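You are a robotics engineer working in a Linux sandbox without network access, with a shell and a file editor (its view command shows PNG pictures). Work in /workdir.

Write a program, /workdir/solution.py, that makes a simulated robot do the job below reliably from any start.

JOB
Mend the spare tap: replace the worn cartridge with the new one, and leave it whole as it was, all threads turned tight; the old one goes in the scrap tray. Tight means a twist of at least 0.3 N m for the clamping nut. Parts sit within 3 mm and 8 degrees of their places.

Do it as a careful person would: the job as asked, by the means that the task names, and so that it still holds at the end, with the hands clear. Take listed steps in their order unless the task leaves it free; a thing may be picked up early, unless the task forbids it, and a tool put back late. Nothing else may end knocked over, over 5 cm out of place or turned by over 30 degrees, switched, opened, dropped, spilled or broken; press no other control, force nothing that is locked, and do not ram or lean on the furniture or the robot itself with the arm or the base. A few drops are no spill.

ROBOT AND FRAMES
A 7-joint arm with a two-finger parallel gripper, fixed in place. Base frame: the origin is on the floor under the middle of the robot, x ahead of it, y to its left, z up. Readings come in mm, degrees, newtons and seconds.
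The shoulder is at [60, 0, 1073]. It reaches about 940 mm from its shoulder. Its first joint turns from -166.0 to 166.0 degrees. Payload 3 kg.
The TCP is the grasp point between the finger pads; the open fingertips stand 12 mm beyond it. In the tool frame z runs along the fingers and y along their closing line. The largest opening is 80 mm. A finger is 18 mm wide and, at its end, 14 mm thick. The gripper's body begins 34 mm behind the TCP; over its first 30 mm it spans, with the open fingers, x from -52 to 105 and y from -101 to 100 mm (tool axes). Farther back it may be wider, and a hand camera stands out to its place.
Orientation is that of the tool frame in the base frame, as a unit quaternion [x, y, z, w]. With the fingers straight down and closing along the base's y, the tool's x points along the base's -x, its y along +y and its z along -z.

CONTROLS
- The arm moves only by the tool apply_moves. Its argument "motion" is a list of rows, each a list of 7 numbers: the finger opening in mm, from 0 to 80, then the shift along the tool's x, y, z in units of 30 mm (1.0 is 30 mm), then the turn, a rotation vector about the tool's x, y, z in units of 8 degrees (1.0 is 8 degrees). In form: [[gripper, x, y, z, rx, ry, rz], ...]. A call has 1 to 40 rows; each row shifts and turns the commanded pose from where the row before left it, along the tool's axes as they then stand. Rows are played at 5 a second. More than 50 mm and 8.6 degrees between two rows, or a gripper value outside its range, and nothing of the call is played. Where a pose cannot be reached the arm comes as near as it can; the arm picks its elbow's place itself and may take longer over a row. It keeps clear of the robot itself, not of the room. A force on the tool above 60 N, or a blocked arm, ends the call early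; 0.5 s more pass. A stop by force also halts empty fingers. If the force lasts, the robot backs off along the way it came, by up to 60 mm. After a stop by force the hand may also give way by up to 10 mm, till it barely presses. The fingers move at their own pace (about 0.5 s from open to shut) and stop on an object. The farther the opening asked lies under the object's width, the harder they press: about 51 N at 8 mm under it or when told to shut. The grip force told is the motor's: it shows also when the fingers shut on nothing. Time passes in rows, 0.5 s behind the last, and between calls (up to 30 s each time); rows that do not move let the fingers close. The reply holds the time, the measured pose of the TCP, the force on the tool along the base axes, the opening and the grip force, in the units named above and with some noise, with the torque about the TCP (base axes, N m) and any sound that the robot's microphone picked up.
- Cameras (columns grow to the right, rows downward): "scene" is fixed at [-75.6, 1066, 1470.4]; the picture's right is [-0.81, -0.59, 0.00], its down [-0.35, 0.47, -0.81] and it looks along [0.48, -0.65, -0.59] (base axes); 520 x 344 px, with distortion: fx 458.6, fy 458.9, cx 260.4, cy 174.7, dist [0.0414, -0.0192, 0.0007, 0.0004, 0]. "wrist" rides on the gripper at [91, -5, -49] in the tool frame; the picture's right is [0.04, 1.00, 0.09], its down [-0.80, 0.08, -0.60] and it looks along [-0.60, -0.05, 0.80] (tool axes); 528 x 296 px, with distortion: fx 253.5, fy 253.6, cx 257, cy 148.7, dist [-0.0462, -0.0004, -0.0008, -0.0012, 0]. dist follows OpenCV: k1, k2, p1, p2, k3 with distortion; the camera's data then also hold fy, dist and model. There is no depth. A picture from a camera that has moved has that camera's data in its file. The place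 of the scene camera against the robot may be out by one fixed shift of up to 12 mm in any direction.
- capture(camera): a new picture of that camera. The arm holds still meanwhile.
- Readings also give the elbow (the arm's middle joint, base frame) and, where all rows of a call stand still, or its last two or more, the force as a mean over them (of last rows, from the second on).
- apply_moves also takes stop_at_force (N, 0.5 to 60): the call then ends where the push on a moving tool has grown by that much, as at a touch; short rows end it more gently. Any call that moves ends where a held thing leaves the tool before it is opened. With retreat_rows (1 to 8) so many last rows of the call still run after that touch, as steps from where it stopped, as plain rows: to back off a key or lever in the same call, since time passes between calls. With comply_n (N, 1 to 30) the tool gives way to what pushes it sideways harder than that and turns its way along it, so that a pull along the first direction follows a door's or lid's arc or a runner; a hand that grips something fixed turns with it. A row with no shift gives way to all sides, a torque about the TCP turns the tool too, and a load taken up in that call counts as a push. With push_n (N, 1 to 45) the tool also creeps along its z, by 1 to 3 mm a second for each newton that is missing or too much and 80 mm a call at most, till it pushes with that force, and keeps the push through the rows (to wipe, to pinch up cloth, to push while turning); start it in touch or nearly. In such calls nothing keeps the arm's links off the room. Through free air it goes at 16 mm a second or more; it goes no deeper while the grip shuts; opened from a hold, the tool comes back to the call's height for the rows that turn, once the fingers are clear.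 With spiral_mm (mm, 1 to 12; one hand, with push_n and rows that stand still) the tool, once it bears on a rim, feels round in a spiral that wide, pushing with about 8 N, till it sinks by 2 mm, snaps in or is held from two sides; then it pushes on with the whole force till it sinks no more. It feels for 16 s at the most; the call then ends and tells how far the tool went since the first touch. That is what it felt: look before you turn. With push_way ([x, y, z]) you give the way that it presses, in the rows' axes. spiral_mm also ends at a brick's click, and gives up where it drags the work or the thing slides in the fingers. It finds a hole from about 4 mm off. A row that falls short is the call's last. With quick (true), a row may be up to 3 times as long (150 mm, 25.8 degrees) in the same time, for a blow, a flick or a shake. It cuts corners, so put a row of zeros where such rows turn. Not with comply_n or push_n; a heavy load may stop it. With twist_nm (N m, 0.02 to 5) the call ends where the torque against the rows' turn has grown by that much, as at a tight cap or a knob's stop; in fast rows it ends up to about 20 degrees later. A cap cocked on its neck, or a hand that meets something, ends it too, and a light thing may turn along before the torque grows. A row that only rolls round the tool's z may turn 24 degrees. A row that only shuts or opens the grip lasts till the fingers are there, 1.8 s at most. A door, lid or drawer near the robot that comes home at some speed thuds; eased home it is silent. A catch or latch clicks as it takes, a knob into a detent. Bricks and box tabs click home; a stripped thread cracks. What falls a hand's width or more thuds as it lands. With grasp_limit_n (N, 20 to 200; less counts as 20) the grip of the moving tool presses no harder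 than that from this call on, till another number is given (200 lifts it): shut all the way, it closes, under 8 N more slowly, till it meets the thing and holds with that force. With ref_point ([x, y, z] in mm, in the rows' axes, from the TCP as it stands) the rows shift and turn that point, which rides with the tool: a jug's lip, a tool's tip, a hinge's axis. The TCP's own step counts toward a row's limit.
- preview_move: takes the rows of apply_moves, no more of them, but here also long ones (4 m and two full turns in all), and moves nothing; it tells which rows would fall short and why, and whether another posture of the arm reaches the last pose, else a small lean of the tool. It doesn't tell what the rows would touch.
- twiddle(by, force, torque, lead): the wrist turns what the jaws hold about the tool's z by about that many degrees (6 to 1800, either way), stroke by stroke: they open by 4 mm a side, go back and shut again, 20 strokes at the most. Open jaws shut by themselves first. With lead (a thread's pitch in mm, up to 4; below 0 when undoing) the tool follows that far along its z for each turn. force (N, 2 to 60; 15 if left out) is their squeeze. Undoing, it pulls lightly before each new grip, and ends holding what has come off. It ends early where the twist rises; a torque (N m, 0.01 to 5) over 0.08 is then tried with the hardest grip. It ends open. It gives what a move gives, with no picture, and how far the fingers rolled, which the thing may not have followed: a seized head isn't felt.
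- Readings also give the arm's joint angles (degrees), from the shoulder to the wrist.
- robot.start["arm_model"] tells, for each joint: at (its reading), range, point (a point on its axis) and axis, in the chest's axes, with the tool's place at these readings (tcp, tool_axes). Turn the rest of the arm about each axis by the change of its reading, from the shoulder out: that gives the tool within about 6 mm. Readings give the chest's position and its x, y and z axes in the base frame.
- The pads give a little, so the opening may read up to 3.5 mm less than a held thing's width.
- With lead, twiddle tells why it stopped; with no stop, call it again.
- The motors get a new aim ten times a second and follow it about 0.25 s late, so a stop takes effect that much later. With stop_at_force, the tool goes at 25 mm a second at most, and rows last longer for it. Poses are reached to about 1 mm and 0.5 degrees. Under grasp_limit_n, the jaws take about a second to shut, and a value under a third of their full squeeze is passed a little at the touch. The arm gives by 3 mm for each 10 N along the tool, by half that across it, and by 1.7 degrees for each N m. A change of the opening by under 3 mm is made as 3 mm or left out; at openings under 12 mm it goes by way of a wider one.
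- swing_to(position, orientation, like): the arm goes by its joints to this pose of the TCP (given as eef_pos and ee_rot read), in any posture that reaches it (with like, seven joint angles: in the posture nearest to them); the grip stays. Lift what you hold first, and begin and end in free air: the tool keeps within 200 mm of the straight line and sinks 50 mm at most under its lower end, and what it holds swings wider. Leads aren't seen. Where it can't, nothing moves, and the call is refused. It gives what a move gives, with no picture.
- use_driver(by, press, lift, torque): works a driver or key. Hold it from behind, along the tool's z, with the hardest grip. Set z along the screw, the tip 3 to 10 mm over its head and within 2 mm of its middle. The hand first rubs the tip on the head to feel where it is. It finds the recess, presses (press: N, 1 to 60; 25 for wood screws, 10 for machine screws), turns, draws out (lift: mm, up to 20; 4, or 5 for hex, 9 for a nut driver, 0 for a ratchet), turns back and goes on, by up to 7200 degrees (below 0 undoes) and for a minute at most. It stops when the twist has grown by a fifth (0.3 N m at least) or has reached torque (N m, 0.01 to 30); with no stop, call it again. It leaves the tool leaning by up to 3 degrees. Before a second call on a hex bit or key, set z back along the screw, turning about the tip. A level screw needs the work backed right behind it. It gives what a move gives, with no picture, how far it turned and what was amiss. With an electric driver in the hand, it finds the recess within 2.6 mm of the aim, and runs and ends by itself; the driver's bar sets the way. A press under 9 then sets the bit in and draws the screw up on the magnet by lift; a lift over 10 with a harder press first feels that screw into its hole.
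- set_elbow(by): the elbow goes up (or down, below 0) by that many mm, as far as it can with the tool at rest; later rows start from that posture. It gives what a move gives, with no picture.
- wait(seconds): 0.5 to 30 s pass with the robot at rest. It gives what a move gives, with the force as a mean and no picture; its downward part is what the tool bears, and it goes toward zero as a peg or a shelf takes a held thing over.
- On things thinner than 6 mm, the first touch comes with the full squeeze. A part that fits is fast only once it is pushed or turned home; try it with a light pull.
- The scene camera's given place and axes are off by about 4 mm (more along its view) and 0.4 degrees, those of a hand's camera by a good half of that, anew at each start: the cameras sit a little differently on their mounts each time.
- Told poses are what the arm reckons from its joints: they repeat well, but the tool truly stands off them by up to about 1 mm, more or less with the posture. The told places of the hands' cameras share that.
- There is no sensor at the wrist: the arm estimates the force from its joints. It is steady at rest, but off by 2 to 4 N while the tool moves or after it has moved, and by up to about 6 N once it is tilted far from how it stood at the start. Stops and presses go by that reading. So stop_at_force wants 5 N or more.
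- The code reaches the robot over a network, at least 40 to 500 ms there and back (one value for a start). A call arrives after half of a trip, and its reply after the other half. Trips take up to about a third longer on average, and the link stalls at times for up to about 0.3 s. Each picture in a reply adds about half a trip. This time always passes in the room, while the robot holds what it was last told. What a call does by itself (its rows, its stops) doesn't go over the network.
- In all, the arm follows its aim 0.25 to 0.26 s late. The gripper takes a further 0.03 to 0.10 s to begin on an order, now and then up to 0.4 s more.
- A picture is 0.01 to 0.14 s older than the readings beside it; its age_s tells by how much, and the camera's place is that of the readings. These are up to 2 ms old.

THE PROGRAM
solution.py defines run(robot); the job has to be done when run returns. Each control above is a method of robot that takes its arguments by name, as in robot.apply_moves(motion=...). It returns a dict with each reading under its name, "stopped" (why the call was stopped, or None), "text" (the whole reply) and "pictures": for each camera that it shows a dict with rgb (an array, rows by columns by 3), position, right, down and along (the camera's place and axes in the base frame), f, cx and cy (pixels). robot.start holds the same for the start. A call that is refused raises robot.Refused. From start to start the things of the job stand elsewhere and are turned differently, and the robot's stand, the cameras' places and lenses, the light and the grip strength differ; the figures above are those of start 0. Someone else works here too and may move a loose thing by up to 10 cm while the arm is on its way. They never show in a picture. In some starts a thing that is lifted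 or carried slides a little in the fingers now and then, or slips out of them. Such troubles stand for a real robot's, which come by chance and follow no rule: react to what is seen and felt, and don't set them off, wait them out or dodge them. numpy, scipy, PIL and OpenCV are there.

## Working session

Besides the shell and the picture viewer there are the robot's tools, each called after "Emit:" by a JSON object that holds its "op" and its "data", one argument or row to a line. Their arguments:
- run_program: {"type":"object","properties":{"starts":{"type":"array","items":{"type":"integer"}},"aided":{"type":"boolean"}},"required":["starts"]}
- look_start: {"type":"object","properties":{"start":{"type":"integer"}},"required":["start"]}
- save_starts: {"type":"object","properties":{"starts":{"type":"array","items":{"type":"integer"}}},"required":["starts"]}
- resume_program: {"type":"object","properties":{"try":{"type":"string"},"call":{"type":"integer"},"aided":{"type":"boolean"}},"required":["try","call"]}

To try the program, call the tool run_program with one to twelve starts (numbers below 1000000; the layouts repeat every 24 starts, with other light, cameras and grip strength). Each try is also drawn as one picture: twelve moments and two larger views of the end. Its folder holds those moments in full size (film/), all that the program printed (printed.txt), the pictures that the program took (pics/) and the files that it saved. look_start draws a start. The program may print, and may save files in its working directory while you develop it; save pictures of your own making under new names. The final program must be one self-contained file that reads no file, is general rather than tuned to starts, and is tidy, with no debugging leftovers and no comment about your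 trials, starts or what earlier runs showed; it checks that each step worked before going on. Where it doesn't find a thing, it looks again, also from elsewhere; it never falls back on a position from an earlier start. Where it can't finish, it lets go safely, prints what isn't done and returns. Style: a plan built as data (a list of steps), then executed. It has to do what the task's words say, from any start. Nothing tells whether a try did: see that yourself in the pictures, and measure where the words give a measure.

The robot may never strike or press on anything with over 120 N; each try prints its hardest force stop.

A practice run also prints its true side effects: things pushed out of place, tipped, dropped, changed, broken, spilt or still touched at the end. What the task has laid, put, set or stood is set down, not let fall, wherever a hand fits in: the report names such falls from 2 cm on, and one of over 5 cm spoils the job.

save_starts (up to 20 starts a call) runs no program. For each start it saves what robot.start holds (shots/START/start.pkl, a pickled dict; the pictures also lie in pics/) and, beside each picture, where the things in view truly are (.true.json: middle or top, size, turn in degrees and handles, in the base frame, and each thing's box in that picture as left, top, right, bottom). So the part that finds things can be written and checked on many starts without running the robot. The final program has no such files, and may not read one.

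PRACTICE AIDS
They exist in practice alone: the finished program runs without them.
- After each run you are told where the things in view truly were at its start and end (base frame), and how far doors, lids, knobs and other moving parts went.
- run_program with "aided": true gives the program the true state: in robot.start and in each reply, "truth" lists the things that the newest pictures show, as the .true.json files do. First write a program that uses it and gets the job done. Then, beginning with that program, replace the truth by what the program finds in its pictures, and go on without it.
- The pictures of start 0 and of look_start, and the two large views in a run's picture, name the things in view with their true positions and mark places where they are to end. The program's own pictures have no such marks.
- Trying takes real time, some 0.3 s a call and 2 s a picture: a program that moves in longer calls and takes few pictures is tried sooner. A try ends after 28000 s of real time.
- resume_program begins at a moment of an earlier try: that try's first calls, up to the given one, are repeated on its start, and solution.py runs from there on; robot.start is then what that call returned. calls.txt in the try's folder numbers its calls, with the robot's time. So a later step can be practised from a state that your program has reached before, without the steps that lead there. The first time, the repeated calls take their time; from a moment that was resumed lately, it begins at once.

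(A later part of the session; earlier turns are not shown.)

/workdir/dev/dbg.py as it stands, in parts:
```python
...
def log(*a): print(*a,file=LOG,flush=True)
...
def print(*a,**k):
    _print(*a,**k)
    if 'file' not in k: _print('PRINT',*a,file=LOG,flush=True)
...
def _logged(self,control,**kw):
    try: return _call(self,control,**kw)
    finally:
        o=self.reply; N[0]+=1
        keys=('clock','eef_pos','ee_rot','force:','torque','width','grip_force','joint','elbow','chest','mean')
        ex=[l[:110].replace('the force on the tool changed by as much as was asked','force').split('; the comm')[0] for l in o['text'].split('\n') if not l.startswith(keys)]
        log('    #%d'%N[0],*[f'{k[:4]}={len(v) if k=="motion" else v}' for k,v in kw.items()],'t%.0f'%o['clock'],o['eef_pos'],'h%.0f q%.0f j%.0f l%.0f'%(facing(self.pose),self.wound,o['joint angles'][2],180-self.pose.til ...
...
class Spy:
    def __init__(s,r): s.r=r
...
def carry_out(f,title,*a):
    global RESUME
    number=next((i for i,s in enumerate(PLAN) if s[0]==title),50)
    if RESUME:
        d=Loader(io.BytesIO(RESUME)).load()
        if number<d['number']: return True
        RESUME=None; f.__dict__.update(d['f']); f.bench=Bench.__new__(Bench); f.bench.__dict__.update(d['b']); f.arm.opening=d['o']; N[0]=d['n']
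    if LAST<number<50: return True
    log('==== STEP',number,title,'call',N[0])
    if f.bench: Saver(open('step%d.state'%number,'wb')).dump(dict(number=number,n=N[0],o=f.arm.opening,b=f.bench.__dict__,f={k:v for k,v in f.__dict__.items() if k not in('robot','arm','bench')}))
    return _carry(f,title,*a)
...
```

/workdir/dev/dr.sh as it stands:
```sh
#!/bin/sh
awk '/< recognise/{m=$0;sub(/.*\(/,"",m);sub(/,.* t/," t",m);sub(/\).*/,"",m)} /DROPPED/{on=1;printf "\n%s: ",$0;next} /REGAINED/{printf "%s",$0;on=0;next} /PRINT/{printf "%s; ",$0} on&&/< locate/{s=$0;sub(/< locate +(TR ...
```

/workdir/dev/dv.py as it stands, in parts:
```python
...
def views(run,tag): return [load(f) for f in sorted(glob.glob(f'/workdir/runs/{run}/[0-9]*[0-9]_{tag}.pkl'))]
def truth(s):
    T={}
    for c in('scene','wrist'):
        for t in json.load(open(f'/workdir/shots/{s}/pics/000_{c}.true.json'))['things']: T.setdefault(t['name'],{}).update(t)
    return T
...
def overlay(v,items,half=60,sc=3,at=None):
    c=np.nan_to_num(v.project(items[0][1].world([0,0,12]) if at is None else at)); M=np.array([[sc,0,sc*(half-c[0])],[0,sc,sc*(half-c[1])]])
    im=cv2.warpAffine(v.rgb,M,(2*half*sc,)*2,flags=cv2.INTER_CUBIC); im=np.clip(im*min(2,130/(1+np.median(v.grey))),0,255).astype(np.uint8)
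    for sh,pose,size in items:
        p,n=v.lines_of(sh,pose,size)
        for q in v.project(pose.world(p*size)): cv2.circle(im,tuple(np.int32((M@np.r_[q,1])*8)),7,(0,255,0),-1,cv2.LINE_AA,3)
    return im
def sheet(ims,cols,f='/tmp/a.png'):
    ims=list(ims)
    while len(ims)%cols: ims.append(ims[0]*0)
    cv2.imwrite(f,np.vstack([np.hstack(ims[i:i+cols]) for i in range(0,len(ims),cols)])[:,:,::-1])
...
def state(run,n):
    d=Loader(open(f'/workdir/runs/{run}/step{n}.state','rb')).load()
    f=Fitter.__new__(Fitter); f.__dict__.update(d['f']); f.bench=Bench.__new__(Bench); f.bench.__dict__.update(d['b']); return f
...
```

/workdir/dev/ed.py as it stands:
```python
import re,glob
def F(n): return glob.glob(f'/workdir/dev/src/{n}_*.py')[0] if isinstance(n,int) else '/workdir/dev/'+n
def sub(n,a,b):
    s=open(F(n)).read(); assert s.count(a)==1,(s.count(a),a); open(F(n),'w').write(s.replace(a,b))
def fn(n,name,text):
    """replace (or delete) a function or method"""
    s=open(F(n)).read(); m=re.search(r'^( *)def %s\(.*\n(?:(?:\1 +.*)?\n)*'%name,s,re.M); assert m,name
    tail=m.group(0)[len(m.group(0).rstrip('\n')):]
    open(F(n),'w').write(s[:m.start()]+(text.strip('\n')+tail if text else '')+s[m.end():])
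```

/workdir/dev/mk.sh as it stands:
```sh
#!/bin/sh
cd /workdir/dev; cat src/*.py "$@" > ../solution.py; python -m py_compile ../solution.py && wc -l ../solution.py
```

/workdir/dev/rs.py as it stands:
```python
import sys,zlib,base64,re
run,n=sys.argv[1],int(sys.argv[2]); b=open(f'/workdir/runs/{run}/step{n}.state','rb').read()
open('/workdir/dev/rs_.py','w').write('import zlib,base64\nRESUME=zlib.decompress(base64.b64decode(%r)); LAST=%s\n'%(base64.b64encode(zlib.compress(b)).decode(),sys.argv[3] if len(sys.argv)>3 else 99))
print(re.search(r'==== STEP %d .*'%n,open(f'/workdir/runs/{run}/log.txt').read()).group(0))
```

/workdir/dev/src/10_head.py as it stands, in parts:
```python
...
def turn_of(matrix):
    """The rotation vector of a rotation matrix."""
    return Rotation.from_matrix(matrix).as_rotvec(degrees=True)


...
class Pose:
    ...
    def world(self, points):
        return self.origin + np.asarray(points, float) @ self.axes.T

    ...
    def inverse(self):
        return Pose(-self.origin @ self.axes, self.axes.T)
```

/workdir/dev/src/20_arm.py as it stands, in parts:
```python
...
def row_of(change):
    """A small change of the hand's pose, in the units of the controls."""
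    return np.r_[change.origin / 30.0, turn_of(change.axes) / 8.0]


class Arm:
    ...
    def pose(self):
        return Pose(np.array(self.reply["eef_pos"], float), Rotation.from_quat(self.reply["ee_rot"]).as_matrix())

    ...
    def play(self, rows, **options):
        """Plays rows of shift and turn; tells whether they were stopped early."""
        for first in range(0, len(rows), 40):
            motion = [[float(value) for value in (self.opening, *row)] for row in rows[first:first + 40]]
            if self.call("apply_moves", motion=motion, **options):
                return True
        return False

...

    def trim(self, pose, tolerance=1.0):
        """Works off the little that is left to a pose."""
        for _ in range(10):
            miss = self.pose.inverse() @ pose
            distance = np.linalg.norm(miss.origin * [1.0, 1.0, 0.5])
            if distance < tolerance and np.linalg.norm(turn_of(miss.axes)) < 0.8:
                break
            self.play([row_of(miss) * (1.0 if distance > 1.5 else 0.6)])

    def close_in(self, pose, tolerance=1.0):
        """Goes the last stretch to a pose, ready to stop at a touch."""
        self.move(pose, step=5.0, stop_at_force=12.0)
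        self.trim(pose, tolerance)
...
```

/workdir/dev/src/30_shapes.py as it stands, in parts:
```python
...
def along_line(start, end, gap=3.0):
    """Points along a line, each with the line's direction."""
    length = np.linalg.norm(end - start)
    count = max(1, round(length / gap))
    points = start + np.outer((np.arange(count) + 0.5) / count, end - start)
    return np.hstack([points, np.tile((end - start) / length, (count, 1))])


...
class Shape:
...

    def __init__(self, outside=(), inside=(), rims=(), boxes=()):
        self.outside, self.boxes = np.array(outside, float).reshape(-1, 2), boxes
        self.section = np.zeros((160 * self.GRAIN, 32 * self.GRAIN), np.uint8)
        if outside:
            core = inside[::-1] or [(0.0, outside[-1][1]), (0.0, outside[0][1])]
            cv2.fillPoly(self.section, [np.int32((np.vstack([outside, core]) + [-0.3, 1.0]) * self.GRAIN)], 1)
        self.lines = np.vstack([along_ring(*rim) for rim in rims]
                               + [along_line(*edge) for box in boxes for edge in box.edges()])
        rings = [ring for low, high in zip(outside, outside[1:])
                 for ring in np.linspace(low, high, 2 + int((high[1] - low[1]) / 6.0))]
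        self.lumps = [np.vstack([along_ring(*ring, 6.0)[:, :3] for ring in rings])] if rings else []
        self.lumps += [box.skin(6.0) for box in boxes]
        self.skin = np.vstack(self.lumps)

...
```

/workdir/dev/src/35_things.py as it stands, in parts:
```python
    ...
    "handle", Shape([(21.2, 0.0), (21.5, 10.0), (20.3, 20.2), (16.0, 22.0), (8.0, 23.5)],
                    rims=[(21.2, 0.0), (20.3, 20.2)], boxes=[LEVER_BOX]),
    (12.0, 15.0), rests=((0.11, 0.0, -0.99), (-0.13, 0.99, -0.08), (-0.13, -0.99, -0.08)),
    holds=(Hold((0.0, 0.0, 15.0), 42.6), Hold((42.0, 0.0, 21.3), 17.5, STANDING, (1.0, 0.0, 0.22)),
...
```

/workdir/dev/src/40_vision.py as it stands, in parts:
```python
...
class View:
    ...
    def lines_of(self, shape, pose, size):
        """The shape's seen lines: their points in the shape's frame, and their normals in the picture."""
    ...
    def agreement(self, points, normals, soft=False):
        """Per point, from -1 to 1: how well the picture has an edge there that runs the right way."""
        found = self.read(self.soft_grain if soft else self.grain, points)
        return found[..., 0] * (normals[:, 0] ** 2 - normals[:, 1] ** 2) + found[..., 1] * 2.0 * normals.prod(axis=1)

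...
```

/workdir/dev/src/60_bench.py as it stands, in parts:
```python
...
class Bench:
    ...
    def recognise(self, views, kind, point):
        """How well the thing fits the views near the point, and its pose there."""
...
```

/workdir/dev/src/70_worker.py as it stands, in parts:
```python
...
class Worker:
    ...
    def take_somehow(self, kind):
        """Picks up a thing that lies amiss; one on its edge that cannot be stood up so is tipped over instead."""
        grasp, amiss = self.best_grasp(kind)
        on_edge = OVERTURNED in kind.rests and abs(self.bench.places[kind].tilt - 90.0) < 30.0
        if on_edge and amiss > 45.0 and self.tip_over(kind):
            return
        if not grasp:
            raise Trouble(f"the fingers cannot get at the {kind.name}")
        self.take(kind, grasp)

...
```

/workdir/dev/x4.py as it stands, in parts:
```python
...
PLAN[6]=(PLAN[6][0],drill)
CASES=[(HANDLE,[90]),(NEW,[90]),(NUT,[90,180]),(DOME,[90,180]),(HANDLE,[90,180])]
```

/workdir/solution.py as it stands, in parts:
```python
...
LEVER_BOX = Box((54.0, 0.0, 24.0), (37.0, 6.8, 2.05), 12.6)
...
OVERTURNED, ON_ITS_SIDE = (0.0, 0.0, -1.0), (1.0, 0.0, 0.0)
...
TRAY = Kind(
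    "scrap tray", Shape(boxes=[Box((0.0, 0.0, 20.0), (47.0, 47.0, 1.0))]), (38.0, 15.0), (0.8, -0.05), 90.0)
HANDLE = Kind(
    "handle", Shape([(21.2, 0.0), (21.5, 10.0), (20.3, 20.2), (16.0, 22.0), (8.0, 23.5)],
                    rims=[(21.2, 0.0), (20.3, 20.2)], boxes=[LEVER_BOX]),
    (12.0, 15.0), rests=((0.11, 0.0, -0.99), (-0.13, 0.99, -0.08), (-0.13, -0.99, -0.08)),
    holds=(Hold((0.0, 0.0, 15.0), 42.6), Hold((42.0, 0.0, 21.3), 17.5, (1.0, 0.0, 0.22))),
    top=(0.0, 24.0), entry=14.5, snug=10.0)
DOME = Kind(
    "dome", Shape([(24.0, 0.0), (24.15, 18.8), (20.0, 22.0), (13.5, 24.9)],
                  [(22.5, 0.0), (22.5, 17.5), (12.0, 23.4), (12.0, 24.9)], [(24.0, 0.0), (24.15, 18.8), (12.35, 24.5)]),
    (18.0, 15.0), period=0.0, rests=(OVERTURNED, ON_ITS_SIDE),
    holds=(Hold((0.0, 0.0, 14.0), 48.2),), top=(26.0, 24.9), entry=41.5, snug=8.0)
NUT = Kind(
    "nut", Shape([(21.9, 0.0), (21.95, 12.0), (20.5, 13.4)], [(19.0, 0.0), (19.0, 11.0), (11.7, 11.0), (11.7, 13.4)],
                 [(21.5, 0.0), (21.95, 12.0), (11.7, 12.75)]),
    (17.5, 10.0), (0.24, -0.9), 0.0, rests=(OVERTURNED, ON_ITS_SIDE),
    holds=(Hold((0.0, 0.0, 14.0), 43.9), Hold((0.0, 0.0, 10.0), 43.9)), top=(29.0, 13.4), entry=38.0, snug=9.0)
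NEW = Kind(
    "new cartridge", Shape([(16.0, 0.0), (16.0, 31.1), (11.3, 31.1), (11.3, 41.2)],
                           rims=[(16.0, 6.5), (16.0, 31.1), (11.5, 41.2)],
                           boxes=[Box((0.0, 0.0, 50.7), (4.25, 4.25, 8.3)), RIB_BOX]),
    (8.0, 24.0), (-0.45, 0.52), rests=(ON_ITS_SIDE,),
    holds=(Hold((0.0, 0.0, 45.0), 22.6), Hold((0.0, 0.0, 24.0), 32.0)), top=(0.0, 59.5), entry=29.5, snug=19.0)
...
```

```bash
cd /workdir/dev; sed -i "s/f.bench.__dict__.update(d\['b'\]); f.arm/f.bench.leaflet=d['b']['clutter']; f.bench.__dict__.update(d['b']); f.arm/" dbg.py; sed -n 6,36p ../runs/026_start7/log.txt | cut -c1-140
cat > /tmp/v.py <<'EOF'
import sys; sys.path.insert(0,'/workdir/dev')
from dv import *
V=views(sys.argv[1],'locate'); i=int(sys.argv[2]); V=V[4*i:4*i+4]
print({k:(v['centre'],v['yaw'],v['tilt']) for k,v in V[0].truth.items() if sys.argv[3] in k})
sheet([cv2.resize(v.rgb[10:230,130:390],None,fx=1.3,fy=1.3).astype(np.uint8) for v in V],4)
EOF
python /tmp/v.py 026_start7 1 handle
```

```text
    #173 moti=14 t364 [369.1, 506.2, 894.3] h153 q-130 j-2 l0 F [-1, -1, -1] Tz -0.23 w 79.9 0
< recognise handle (0.56, [352.8 502.2 743. ] h-125.7 t0)  cpu6
< locate   TRUE-est [-0.6  1.   0.3] yaw -0.3 tilt 0 cpu6
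> take handle G([352.8 502.2 761.4] h-155.7 t150 f204 room 18)
    #175 moti=13 t375 [323.2, 488.3, 817.9] h205 q-159 j-22 l30 F [1, 0, -1] Tz 0.22 w 59.8 0
> still_there handle
< still_there  True  cpu0
    #177 moti=14 stop=12.0 t379 [352.7, 501.7, 760.6] h204 q-164 j-31 l30 F [2, -2, -1] Tz 0.21 w 59.8 0
    #178 moti=3 t380 [352.6, 501.8, 760.7] h204 q-164 j-31 l30 F [2, -2, -1] Tz 0.19 w 42.8 54
    #179 moti=6 t382 [323.4, 487.9, 817.8] h205 q-155 j-35 l30 F [2, 0, -3] Tz 0.01 w 42.8 54
< take  True  cpu0
    #180 moti=30 t389 [349.5, 501.2, 856.6] h24 q-10 j20 l55 F [2, 1, -2] Tz 0.09 w 42.8 54
> looks_bare [351.8 501.5 743. ]
  HELD handle TRUE-est [-53.7  -5.8  16. ] yaw -78.2 tilt 85
< looks_bare  True  cpu0
    #182 moti=5 t391 [350.4, 500.6, 792.5] h25 q-16 j19 l55 F [2, -1, -1] Tz 0.25 w 42.8 54
    #183 moti=20 stop=7.0 t395 [350.3, 501.1, 765.9] h25 q-18 j18 l55 F [1, 1, 2] Tz 0.04 w 42.8 54 stopped in row 17: force
    #184 moti=3 t396 [350.4, 501.2, 765.8] h25 q-18 j18 l55 F [1, 1, 1] Tz 0.07 w 59.2 0
    #185 moti=6 t398 [301.5, 478.4, 802.7] h25 q-19 j21 l55 F [1, 1, 0] Tz 0.07 w 59.2 0
DROPPED handle
> locate handle
    #186 moti=38 t407 [369.3, 506.8, 901.6] h153 q-134 j8 l0 F [-2, -1, 0] Tz -0.03 w 79.9 0
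    #188 moti=14 t410 [348.1, 518.5, 902.6] h241 q-53 j22 l0 F [2, -1, -1] Tz -0.07 w 79.9 0
    #190 moti=14 t414 [335.4, 499.2, 900.7] h-31 q29 j38 l0 F [0, 0, 0] Tz -0.12 w 79.9 0
    #192 moti=14 t418 [354.1, 484.7, 902.2] h57 q113 j52 l0 F [1, -1, 0] Tz -0.02 w 79.9 0
< recognise handle (0.17, [322.6 478.3 765.9] h157.7 t95)  cpu5
PRINT looking for the handle
> look_round 0.00
> unwind
    #194 moti=3 t425 [354.8, 485.0, 962.2] h57 q118 j58 l0 F [0, 0, -2] Tz 0.05 w 79.9 0
    #195 by=200.0 t426 [354.8, 485.0, 961.8] h57 q121 j50 l0 F [0, 0, -2] Tz 0.05 w 79.9 0 out of reach, approached as far as the arm can: r
{'mixer handle': ([266.0, 541.0, 758.0], -31.0, 90)}
```

View /tmp/a.png

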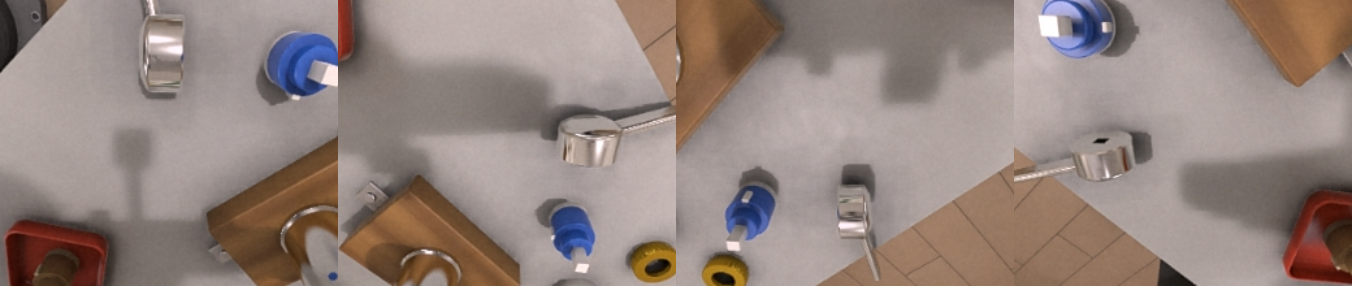

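```bash
cd /workdir/dev; python rs.py 025_start15 6 6; ./mk.sh dbg.py rs_.py x4.py
```

```text
==== STEP 6 press the new cartridge in call 153
1568 ../solution.py
```

Emit:
{"op": "resume_program", "data": {
  "try": "025_start15",
  "call": 153,
  "aided": true
}}

```text
start 15: the program ran to its end; ended at 2082 s after 690 calls; force stops 1, the hardest at 65 N; side effects: none; picture: runs/027_start15/film.png
truly, at the start (base frame, mm): new cartridge middle [478.0, 503.0, 767.0], turned 134.0 degrees; dome cover middle [597.0, 452.0, 846.0], turned -93.0 degrees; mixer handle middle [562.0, 454.0, 879.0], turned -93.0 degrees; scrap tray top [460.0, 241.0, 741.0], turned 10.0 degrees; scrap tray middle [460.0, 241.0, 748.0], turned 10.0 degrees
truly, at the end (base frame, mm): new cartridge middle [480.0, 378.0, 767.0], turned 86.0 degrees; clamping nut middle [427.0, 576.0, 743.0], turned -93.0 degrees; dome cover middle [550.0, 330.0, 749.0], turned 162.0 degrees; mixer handle middle [473.0, 545.0, 753.0], turned -83.0 degrees; scrap tray middle [460.0, 241.0, 748.0], turned 10.0 degrees; spare tap leaflet middle [833.0, 417.0, 869.0], turned -97.0 degrees
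truly, parts that move: green mailer left front ear turns from 90 (shut) to 0 (open) degrees: -0 at the start, -0 to -0 on the way, -0 at the end; green mailer front wall turns from 90 (shut) to 0 (open) degrees: 0 at the start, 0 to 0 on the way, 0 at the end; green mailer left wall top turns from 90 (shut) to 0 (open) degrees: 0 at the start, 0 to 0 on the way, 0 at the end; green mailer left outer wall turns from 90 (shut) to 0 (open) degrees: 0 at the start, 0 to 0 on the way, 0 at the end; green mailer left inner wall turns from 90 (shut) to 0 (open) degrees: 0 at the start, 0 to 0 on the way, 0 at the end; green mailer right front ear turns from 90 (shut) to 0 (open) degrees: -0 at the start, -0 to -0 on the way, -0 at the end; green mailer left back ear turns from 90 (shut) to 0 (open) degrees: 0 at the start, 0 to 0 on the way, 0 at the end; green mailer right outer wall turns from 90 (shut) to 0 (open) degrees: 0 at the start, 0 to 0 on the way, 0 at the end
```

```bash
cd /workdir/dev; sed -i 's| on&&/> take /| on\&\&/< tip_over/{printf "TIP(%s) ",$3} on\&\&/> take /|' dr.sh; ls ../runs | tail -1; ./dr.sh $(ls ../runs | tail -1)
```

```text
027_start15

DROPPED handle: PRINT looking for the handle; L(0.41 t95  [ 44.5 327.1 -24.1] T 90 ) PRINT regain handle: the fingers cannot get at the handle; L(0.39 t95  [ 43.5 332.7 -24. ] T 90 ) PRINT regain handle: the fingers cannot get at the handle; REGAINED handle False 40
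DROPPED new cartridge: L(0.46 t90  [-22.1 17.2 -30. ] T 90 key 0.26 ) G(t150 f142 room 9) L(0.61 t0  [1.1 0. 0.4] T 0 key 1.40 ) G(t180 f-13 room 30) REGAINED new cartridge True 34PRINT looking for the nut; 
DROPPED nut: L(0.70 t180  [ 0.4 0.3 77.9] T 180 ) G(t155 f-72 room 16) PRINT regain nut: the arm did not get where it was sent (it fell short); L(0.57 t90  [-4.4 2.8 -6.5] T 90 ) G(t150 f153 room 30) L(0.73 t180  [ 1.4 0.6 -13.7] T 180 ) G(t155 f243 room 24) L(0.56 t90  [ 5.6 -4.1 -6.4] T 90 ) G(t155 f-41 room 6) L(0.79 t0  [ 1.3 -0. 0.1] T 0 ) G(t180 f154 room 22) REGAINED nut True 103PRINT spoil: the arm did not get where it was sent (stopped in row 11: the force on the tool changed by as much as was asked; the commanded pose now lies on the row's line, as far along as the tool got); 
DROPPED dome: L(0.62 t180  [ 2.1 -0.9 64.9] T 179 ) G(t150 f171 room 8) L(0.43 t90  [ 13.2 -1.4 -11.8] T 90 ) G(t165 f-8 room 5) L(0.66 t0  [ 1.2 -0.9 0.1] T 0 ) G(t180 f182 room 17) REGAINED dome True 56PRINT looking for the handle; 
DROPPED handle: L(0.50 t91  [-24.6 -29.1 -23.2] T 90 ) G(t170 f268 room 9) L(0.55 t95  [-20.7 31.5 -24.3] T 90 ) G(t180 f164 room 9) L(0.54 t90  [-21.6 31.7 -22. ] T 90 ) G(t175 f165 room 9) L(0.49 t95  [-24.1 31.7 -24.3] T 90 ) G(t180 f165 room 11) L(0.52 t91  [-22.4 30.6 -23. ] T 90 ) G(t170 f166 room 11) L(0.53 t95  [-21.8 30.9 -24.3] T 90 ) G(t180 f-14 room 13) PRINT regain handle: the handle could not be picked up; L(0.45 t95  [ 14.1 36.2 -23.9] T 90 ) G(t175 f-75 room 6) L(0.46 t95  [ 13.9 36.1 -23.8] T 90 ) G(t175 f-74 room 6) L(0.44 t95  [ 14.4 36.2 -23.9] T 90 ) G(t175 f-74 room 7) L(0.46 t95  [ 13.7 35.8 -23.8] T 90 ) G(t175 f-73 room 7) L(0.47 t95  [ 15.6 36.4 -24.3] T 90 ) G(t175 f-72 room 6) L(0.44 t174  [ 26.6 37.5 -26. ] T 90 ) G(t155 f159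 room 13) PRINT regain handle: the handle could not be picked up; REGAINED handle False 229PRINT the tap is mended; 
```

```bash
cd /workdir/dev; python - <<'EOF'
from ed import *
sub(70,"on_edge = OVERTURNED in kind.rests and","on_edge = kind in (HANDLE, DOME, NUT) and")
EOF
L=../runs/027_start15/log.txt; grep -B5 -A3 "fell short" $L | cut -c1-260; echo; grep -B9 "PRINT spoil" $L | cut -c1-170; echo; grep -n "stopped" $L | grep -v ": force$" | cut -c1-250; grep -E "< recognise handle|> looks_bare" $L | head -14
```

```text
    #359 moti=1 t865 [426.4, 576.8, 755.7] h-72 q24 j25 l24 F [2, 2, 26] Tz 0.36 w 60.1 0 stops so far: 1, the hardest at 65 N
    #360 moti=1 t866 [426.6, 577.2, 756.5] h-72 q24 j25 l25 F [0, 2, 31] Tz 0.39 w 60.1 0 stops so far: 1, the hardest at 65 N
    #361 moti=1 t867 [426.5, 577.1, 755.7] h-72 q24 j25 l24 F [3, 1, 32] Tz 0.43 w 60.1 0 stops so far: 1, the hardest at 65 N
    #362 moti=3 t869 [426.7, 577.3, 755.8] h-72 q24 j25 l24 F [2, 1, 33] Tz 0.42 w 43.0 59 stops so far: 1, the hardest at 65 N
    #363 moti=6 t870 [428.3, 544.0, 786.4] h-71 q32 j35 l30 F [-2, 2, -2] Tz 0.03 w 43.0 59 stops so far: 1, the hardest at 65 N
PRINT regain nut: the arm did not get where it was sent (it fell short)
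> recover
    #364 moti=3 t872 [428.1, 544.1, 786.1] h-71 q32 j35 l30 F [-2, 2, -2] Tz 0.03 w 43.0 59 stops so far: 1, the hardest at 65 N
    #365 moti=4 t873 [427.7, 543.7, 816.4] h-71 q31 j37 l31 F [-2, 2, -2] Tz 0.07 w 43.0 59 stops so far: 1, the hardest at 65 N

    #476 moti=14 t1152 [467.0, 532.9, 895.3] h48 q118 j28 l0 F [1, 1, -1] Tz 0.15 w 80.0 0 stops so far: 1, the hardest at 65 N
< recognise dome (0.62, [460.3 511.1 761.9] h-68.9 t180)  cpu1
< locate   TRUE-est [27.7 17.9 75.6] yaw 92.9 tilt 88 cpu1
> take dome G([460.3 511.1 750.8] h141.1 t180 f141 room 24)
    #478 moti=40 t1166 [460.9, 511.4, 835.3] h141 q-127 j-16 l0 F [-1, 2, 1] Tz 0.06 w 65.1 0 stops so far: 1, the hardest at 65 N
    #479 moti=1 t1167 [461.3, 511.4, 816.0] h141 q-126 j-15 l0 F [-1, 1, 1] Tz 0.17 w 65.1 0 stops so far: 1, the hardest at 65 N
> still_there dome
< still_there  True  cpu0
    #481 moti=14 stop=12.0 t1170 [461.1, 511.5, 775.8] h141 q-126 j-14 l1 F [0, 0, 2] Tz 0.21 w 65.1 0 stops so far: 1, the hardest at 65 N stopped in row 11: force
PRINT spoil: the arm did not get where it was sent (stopped in row 11: the force on the tool changed by as much as was asked; the commanded pose now lies on the row's lin

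100:    #231 moti=1 t558 [477.3, 503.2, 786.4] h7 q-22 j-24 l63 F [-2, 0, -1] Tz 0.14 w 39.1 0 stops so far: 1, the hardest at 65 N stopped in row 1: the force on the tool passed its limit at 65 N (the readings are from after the stop); the c
406:PRINT spoil: the arm did not get where it was sent (stopped in row 11: the force on the tool changed by as much as was asked; the commanded pose now lies on the row's line, as far along as the tool got)
< recognise handle (0.57, [464.3 409.2 736.7] h-138.6 t0)  cpu5
> looks_bare [463.4 409.  736.8]
< recognise handle (0.24, [460.5 441.6 759.2] h114.4 t95)  cpu5
< recognise handle (0.00, [426.5 590.7 736.9] h116.3 t0)  cpu6
< recognise handle (0.00, [518.4 591.8 761.2] h156.7 t174)  cpu6
< recognise handle (0.00, [480.6 498.3 736.8] h87.5 t0)  cpu6
< recognise handle (0.45, [409.5 179.8 759.1] h112.7 t95)  cpu5
< recognise handle (0.44, [533.  197.6 759.2] h88.3 t95)  cpu6
< recognise handle (0.38, [387.6 294.6 759.3] h16.8 t95)  cpu6
< recognise handle (0.45, [452.4 457.4 759.3] h118.2 t95)  cpu6
< recognise handle (0.33, [733.2 359.8 761.1] h-97.4 t174)  cpu6
< recognise handle (0.00, [426.5 590.5 736.9] h113.5 t0)  cpu6
< recognise handle (0.00, [514.  599.3 736.8] h177.0 t0)  cpu6
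< recognise handle (0.00, [479.6 496.6 761.2] h159.9 t174)  cpu7
```

```bash
cd /workdir/dev; L=../runs/027_start15/log.txt; sed -i 's/ stops so far: 1, the hardest at 65 N//' $L; sed -n '92,103p' $L | cut -c1-150; echo; grep -B22 "fell short" $L | head -15 | cut -c1-150; echo;  grep -E "< recognise handle|< locate" $L | sed -n 14,26p | cut -c1-100
```

```text
    #223 moti=13 stop=12.0 t551 [476.3, 502.6, 787.0] h7 q-23 j-25 l65 F [-3, 0, 4] Tz 0.15 w 39.1 0
    #224 moti=1 t552 [476.6, 502.7, 786.5] h7 q-23 j-25 l64 F [-4, 0, 12] Tz 0.14 w 39.1 0
    #225 moti=1 t552 [476.5, 503.1, 786.3] h7 q-23 j-25 l64 F [-6, 0, 20] Tz 0.02 w 39.1 0
    #226 moti=1 t553 [476.5, 503.0, 786.3] h7 q-23 j-25 l64 F [-6, 2, 28] Tz 0.0 w 39.1 0
    #227 moti=1 t554 [476.7, 502.9, 786.0] h7 q-22 j-25 l64 F [-6, 1, 35] Tz 0.04 w 39.1 0
    #228 moti=1 t555 [476.6, 502.7, 786.1] h7 q-24 j-25 l64 F [-7, 2, 42] Tz -0.2 w 39.1 0
    #229 moti=1 t556 [476.6, 502.7, 786.0] h7 q-22 j-24 l64 F [-7, 3, 46] Tz -0.08 w 39.1 0
    #230 moti=1 t557 [476.6, 502.7, 786.0] h7 q-23 j-24 l64 F [-9, 1, 56] Tz -0.23 w 39.1 0
    #231 moti=1 t558 [477.3, 503.2, 786.4] h7 q-22 j-24 l63 F [-2, 0, -1] Tz 0.14 w 39.1 0 stopped in row 1: the force on the tool passed its limit at
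    #232 moti=1 t559 [478.1, 503.2, 787.5] h7 q-23 j-24 l65 F [-2, -1, 9] Tz 0.24 w 39.1 0
    #233 moti=1 t560 [477.7, 502.8, 786.7] h7 q-23 j-24 l65 F [-1, 2, 20] Tz -0.05 w 39.1 0
    #234 moti=3 t561 [477.0, 502.5, 786.8] h7 q-23 j-24 l64 F [-2, 1, 19] Tz 0.14 w 21.6 59

    #345 moti=14 t840 [427.2, 594.5, 870.0] h-33 q33 j22 l0 F [0, 1, -1] Tz 0.14 w 80.0 0
    #347 moti=14 t844 [408.2, 578.1, 870.8] h54 q112 j38 l0 F [-1, 2, 0] Tz 0.06 w 80.0 0
< recognise nut (0.70, [425.6 576.7 750.4] h108.3 t180)  cpu1
< locate   TRUE-est [ 0.4  0.3 77.9] yaw -46.3 tilt 180 cpu1
> take_somehow nut
> take nut G([425.6 576.7 753.6] h-71.7 t155 f-72 room 16)
    #349 moti=22 t854 [434.5, 550.5, 812.9] h-72 q26 j29 l25 F [-2, 2, 0] Tz -0.02 w 60.1 0
> still_there nut
< still_there  True  cpu0
    #351 moti=14 stop=12.0 t858 [426.7, 576.8, 755.6] h-71 q24 j25 l24 F [-2, 0, 4] Tz 0.19 w 60.1 0
    #352 moti=1 t859 [426.3, 576.5, 755.7] h-72 q23 j25 l24 F [0, 1, 8] Tz 0.24 w 60.1 0
    #353 moti=1 t860 [426.2, 576.9, 755.7] h-72 q24 j25 l24 F [-1, 0, 10] Tz 0.2 w 60.1 0
    #354 moti=1 t860 [426.3, 577.2, 755.8] h-72 q24 j25 l24 F [1, 2, 13] Tz 0.28 w 60.1 0
    #355 moti=1 t861 [426.2, 576.9, 755.9] h-72 q24 j25 l25 F [1, 1, 16] Tz 0.37 w 60.1 0
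    #356 moti=1 t862 [426.3, 576.8, 756.5] h-72 q24 j25 l25 F [0, 2, 18] Tz 0.24 w 60.1 0

< recognise handle (0.00, [479.6 496.6 761.2] h159.9 t174)  cpu7
< recognise handle (0.45, [409.8 179.9 759.1] h112.9 t95)  cpu5
< recognise handle (0.44, [533.  196.2 759.2] h88.1 t95)  cpu6
< recognise handle (0.39, [385.8 292.6 759.1] h23.1 t95)  cpu6
< recognise handle (0.44, [452.  457.3 759.3] h117.8 t95)  cpu7
< recognise handle (0.33, [732.8 359.6 761.2] h-96.8 t174)  cpu6
< recognise handle (0.41, [408.6 168.4 759.2] h111.6 t95)  cpu5
< locate   TRUE-est [ 44.5 327.1 -24.1] yaw 96.4 tilt 90 cpu108
< recognise handle (0.39, [409.5 162.8 759.2] h111.2 t95)  cpu5
< locate   TRUE-est [ 43.5 332.7 -24. ] yaw 96.8 tilt 90 cpu5
< locate   TRUE-est [0.5 0.4 0.4] yaw -3.2 tilt 0 key 1.23 cpu3
< locate   TRUE-est [-22.1  17.2 -30. ] yaw 68.7 tilt 90 key 0.26 cpu3
< locate   TRUE-est [1.1 0.  0.4] yaw -1.3 tilt 0 key 1.40 cpu3
```

```bash
cd /workdir/dev; python - <<'EOF'
from ed import *
fn(20,'trim','''
    def trim(self, pose, tolerance=1.0):
        """Works off the little that is left to a pose, unless something is in the way."""
        free = self.force
        for _ in range(10):
            miss = self.pose.inverse() @ pose
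            distance = np.linalg.norm(miss.origin * [1.0, 1.0, 0.5])
            there = distance < tolerance and np.linalg.norm(turn_of(miss.axes)) < 0.8
            if there or np.linalg.norm(self.force - free) > 8.0:
                break
            self.play([row_of(miss) * (1.0 if distance > 1.5 else 0.6)])
''')
sub(35,"(-0.13, 0.99, -0.08), (-0.13, -0.99, -0.08)","(-0.15, 0.99, 0.0), (-0.15, -0.99, 0.0)")
EOF
cat > h1.py <<'EOF'
from dv import *
import re
run='027_start15'; f=state(run,6); b=f.bench; V=views(run,'locate')
L=[l for l in open(f'../runs/{run}/log.txt')]
# the recognitions made from close views
rec=[]
for i,l in enumerate(L):
    if l.startswith('< recognise') and L[i-1].startswith('    #'): rec.append(l)
print(len(rec),len(V)/4)
ims=[]
for i,l in enumerate(rec):
    if 'handle' not in l: continue
    W=V[4*i:4*i+4]; o=np.array(re.search(r'\[(.*)\]',l).group(1).split(),float)
    keep=dict(b.places); b.places={k:v for k,v in keep.items() if k is TRAY}
    m,p=b.recognise(W,HANDLE,o); b.places=keep
    parts=np.zeros((2,2))
    for v in W:
        pts,n=v.lines_of(HANDLE.shape,p,b.size); a=v.agreement(p.world(pts*b.size),n); lev=np.hypot(pts[:,0],pts[:,1])>22
        parts+=[[a[~lev].sum(),(~lev).sum()+10],[a[lev].sum(),lev.sum()+10]]
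    print(i,l[19:24],'-> %.2f'%m,p.origin,'t%.0f'%p.tilt,parts[:,0]/parts[:,1],parts[:,1]/4)
    if len(ims)<8 and i in (2,int(sys.argv[1])): ims+=[overlay(v,[(HANDLE.shape,p,b.size)],half=80,sc=2,at=p.world([30,0,15])) for v in W]
sheet(ims,4)
EOF
python h1.py 24
```

```text
36 36.0
0 (0.57 -> 0.58 [464.27 409.37 736.77] t0 [0.56 0.6 ] [82.25 81.75]
1 (0.24 -> 0.51 [452.64 456.87 758.35] t90 [0.41 0.64] [80.   61.75]
2 (0.41 -> 0.40 [407.36 176.41 758.47] t90 [0.08 0.71] [81.25 82.25]
3 (0.39 -> 0.39 [408.14 171.22 758.5 ] t90 [0.04 0.73] [79.75 80.5 ]
21 (0.38 -> 0.38 [408.94 167.71 758.47] t90 [0.04 0.73] [80.75 79.75]
22 (0.63 -> 0.63 [422.07 430.61 761.15] t174 [0.61 0.64] [80.   80.25]
23 (0.51 -> 0.57 [409.34 465.37 758.24] t90 [0.44 0.7 ] [80.5 75.5]
24 (0.50 -> 0.51 [447.49 463.3  758.29] t90 [0.43 0.58] [79.5  83.75]
25 (0.55 -> 0.60 [486.51 510.92 758.35] t90 [0.46 0.73] [75.25 79.75]
26 (0.54 -> 0.60 [476.17 515.37 758.33] t90 [0.47 0.72] [75.   76.75]
27 (0.49 -> 0.61 [489.58 511.44 758.34] t90 [0.47 0.73] [75.5 81. ]
28 (0.52 -> 0.59 [474.69 515.01 758.35] t90 [0.44 0.74] [75.   76.75]
29 (0.53 -> 0.59 [487.31 509.9  758.37] t90 [0.42 0.74] [75.25 81.  ]
30 (0.45 -> 0.56 [495.25 511.77 758.35] t90 [0.43 0.69] [80.25 82.  ]
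31 (0.46 -> 0.56 [494.08 512.18 758.32] t90 [0.45 0.68] [81.5 82.5]
32 (0.44 -> 0.56 [494.52 511.55 758.3 ] t90 [0.45 0.68] [81. 82.]
33 (0.46 -> 0.56 [495.17 512.45 758.34] t90 [0.44 0.68] [80.75 82.  ]
34 (0.47 -> 0.57 [494.95 512.25 758.32] t90 [0.46 0.69] [80.75 81.75]
35 (0.44 -> 0.47 [493.68 512.41 758.46] t90 [0.42 0.51] [81.5  82.75]
```

View /tmp/a.png

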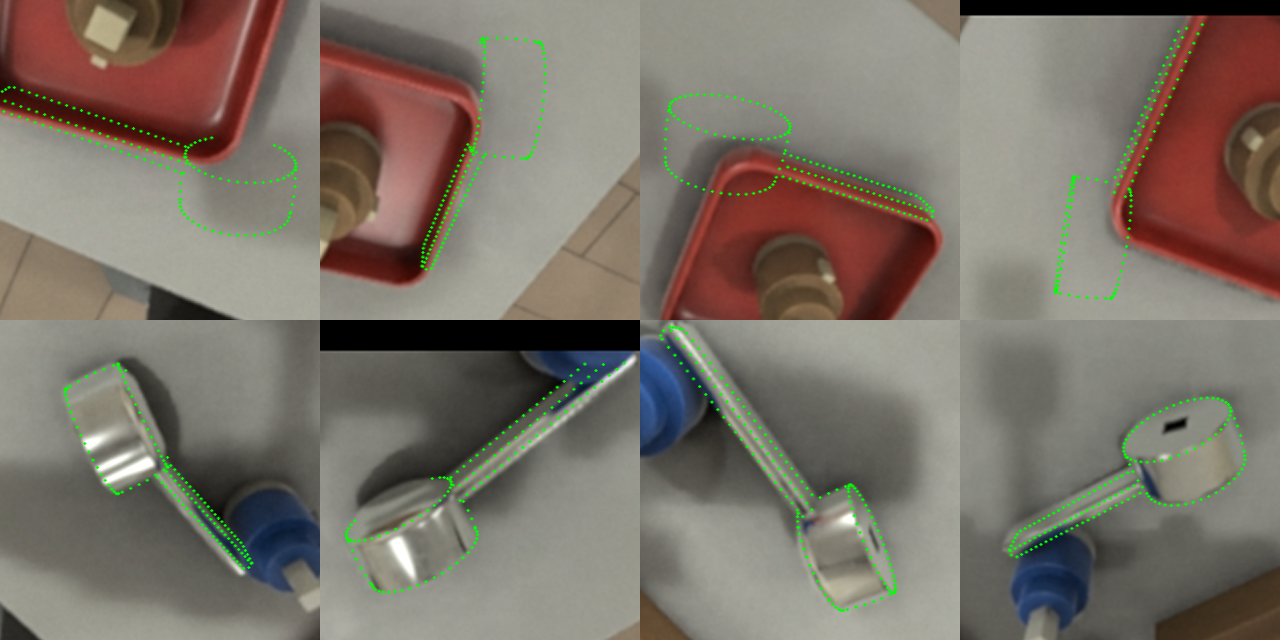

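```bash
cd /workdir/dev; python - <<'EOF'
from ed import *
sub(30,"def __init__(self, outside=(), inside=(), rims=(), boxes=()):","def __init__(self, outside=(), inside=(), rims=(), boxes=(), edge_gap=3.0):")
sub(30,"[along_line(*edge) for box","[along_line(*edge, edge_gap) for box")
sub(35,"boxes=[LEVER_BOX]),","boxes=[LEVER_BOX], edge_gap=8.0),")
sub('x4.py',"CASES=[(HANDLE,[90]),(NEW,[90]),(NUT,[90,180]),(DOME,[90,180]),(HANDLE,[90,180])]","CASES=[(HANDLE,[90]),(HANDLE,[90,180]),(NUT,[90]),(NUT,[90])]")
sub('dbg.py',"'chest','mean')","'chest','mean','stops so')")
EOF
python h1.py 24 | cut -c1-60 | head -10; ./mk.sh dbg.py rs_.py x4.py
```

```text
36 36.0
0 (0.57 -> 0.56 [464.17 409.39 736.77] t0 [0.58 0.52] [80.75
1 (0.24 -> 0.44 [452.8  456.84 758.4 ] t90 [0.42 0.48] [80. 
2 (0.41 -> 0.22 [406.78 177.93 758.47] t90 [0.07 0.55] [80.2
3 (0.39 -> 0.22 [411.78 161.42 758.4 ] t90 [0.07 0.54] [80. 
21 (0.38 -> 0.21 [410.61 162.17 758.42] t90 [0.06 0.54] [79.
22 (0.63 -> 0.57 [422.15 430.57 761.14] t174 [0.61 0.48] [78
23 (0.51 -> 0.47 [409.18 465.35 758.43] t90 [0.44 0.55] [79.
24 (0.50 -> 0.44 [447.46 463.3  758.31] t90 [0.43 0.46] [78.
25 (0.55 -> 0.50 [486.76 510.75 758.24] t90 [0.47 0.56] [74.
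1570 ../solution.py
```

Emit:
{"op": "resume_program", "data": {
  "try": "025_start15",
  "call": 153,
  "aided": true
}}

```text
start 15: the program ran to its end; ended at 741 s after 144 calls; force stops 0; side effects: none; picture: runs/028_start15/film.png
truly, at the start (base frame, mm): new cartridge middle [478.0, 503.0, 767.0], turned 134.0 degrees; dome cover middle [597.0, 452.0, 846.0], turned -93.0 degrees; mixer handle middle [562.0, 454.0, 879.0], turned -93.0 degrees; scrap tray top [460.0, 241.0, 741.0], turned 10.0 degrees; scrap tray middle [460.0, 241.0, 748.0], turned 10.0 degrees
truly, at the end (base frame, mm): new cartridge middle [477.0, 513.0, 767.0], turned 136.0 degrees; clamping nut middle [428.0, 591.0, 743.0], turned -20.0 degrees; dome cover middle [519.0, 602.0, 749.0], turned -78.0 degrees; mixer handle middle [489.0, 500.0, 753.0], turned 36.0 degrees; worn cartridge middle [458.0, 240.0, 771.0], turned -93.0 degrees; scrap tray top [460.0, 241.0, 741.0], turned 10.0 degrees; scrap tray middle [460.0, 241.0, 748.0], turned 10.0 degrees; spare tap leaflet middle [833.0, 417.0, 869.0], turned -97.0 degrees
truly, parts that move: green mailer left front ear turns from 90 (shut) to 0 (open) degrees: -0 at the start, -0 to -0 on the way, -0 at the end; green mailer front wall turns from 90 (shut) to 0 (open) degrees: 0 at the start, 0 to 0 on the way, 0 at the end; green mailer left outer wall turns from 90 (shut) to 0 (open) degrees: 0 at the start, 0 to 0 on the way, 0 at the end; green mailer left wall top turns from 90 (shut) to 0 (open) degrees: 0 at the start, 0 to 0 on the way, 0 at the end; green mailer left inner wall turns from 90 (shut) to 0 (open) degrees: 0 at the start, 0 to 0 on the way, 0 at the end; green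 mailer right front ear turns from 90 (shut) to 0 (open) degrees: -0 at the start, -0 to -0 on the way, -0 at the end; green mailer left back ear turns from 90 (shut) to 0 (open) degrees: 0 at the start, 0 to 0 on the way, 0 at the end
e 989, in take
    self.arm.opening = grasp.opening
                       ^^^^^^^^^^^^^
AttributeError: 'NoneType' object has no attribute 'opening'
```

```bash
cd /workdir/dev; ls ../runs | tail -1; ./dr.sh $(ls ../runs | tail -1)
```

```text
028_start15

DROPPED handle: PRINT looking for the handle; L(0.49 t90  [ -1.1 39.5 -23.2] T 90 ) TIP(True) L(0.50 t90  [-10. 37. -23.1] T 90 ) TIP(False) G(t165 f147 room 5) L(0.48 t90  [ -1.4 39. -23.1] T 90 ) TIP(True) L(0.51 t90  [-10.5 36.6 -23.1] T 90 ) PRINT regain handle: the arm did not get where it was sent (stopped in row 11: the force on the tool changed by as much as was asked; the commanded pose now lies on the row's line, as far along as the tool got); L(0.49 t90  [-15.3 35.1 -23.1] T 90 ) TIP(True) L(0.50 t90  [-31.4 20.4 -23.2] T 90 ) TIP(True) L(0.53 t90  [-36.9 9.1 -23.1] T 90 ) TIP(True) L(0.49 t90  [-37.2 -6.5 -23.2] T 90 ) TIP(False) PRINT regain handle: the fingers cannot get at the handle; REGAINED handle False 117
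```

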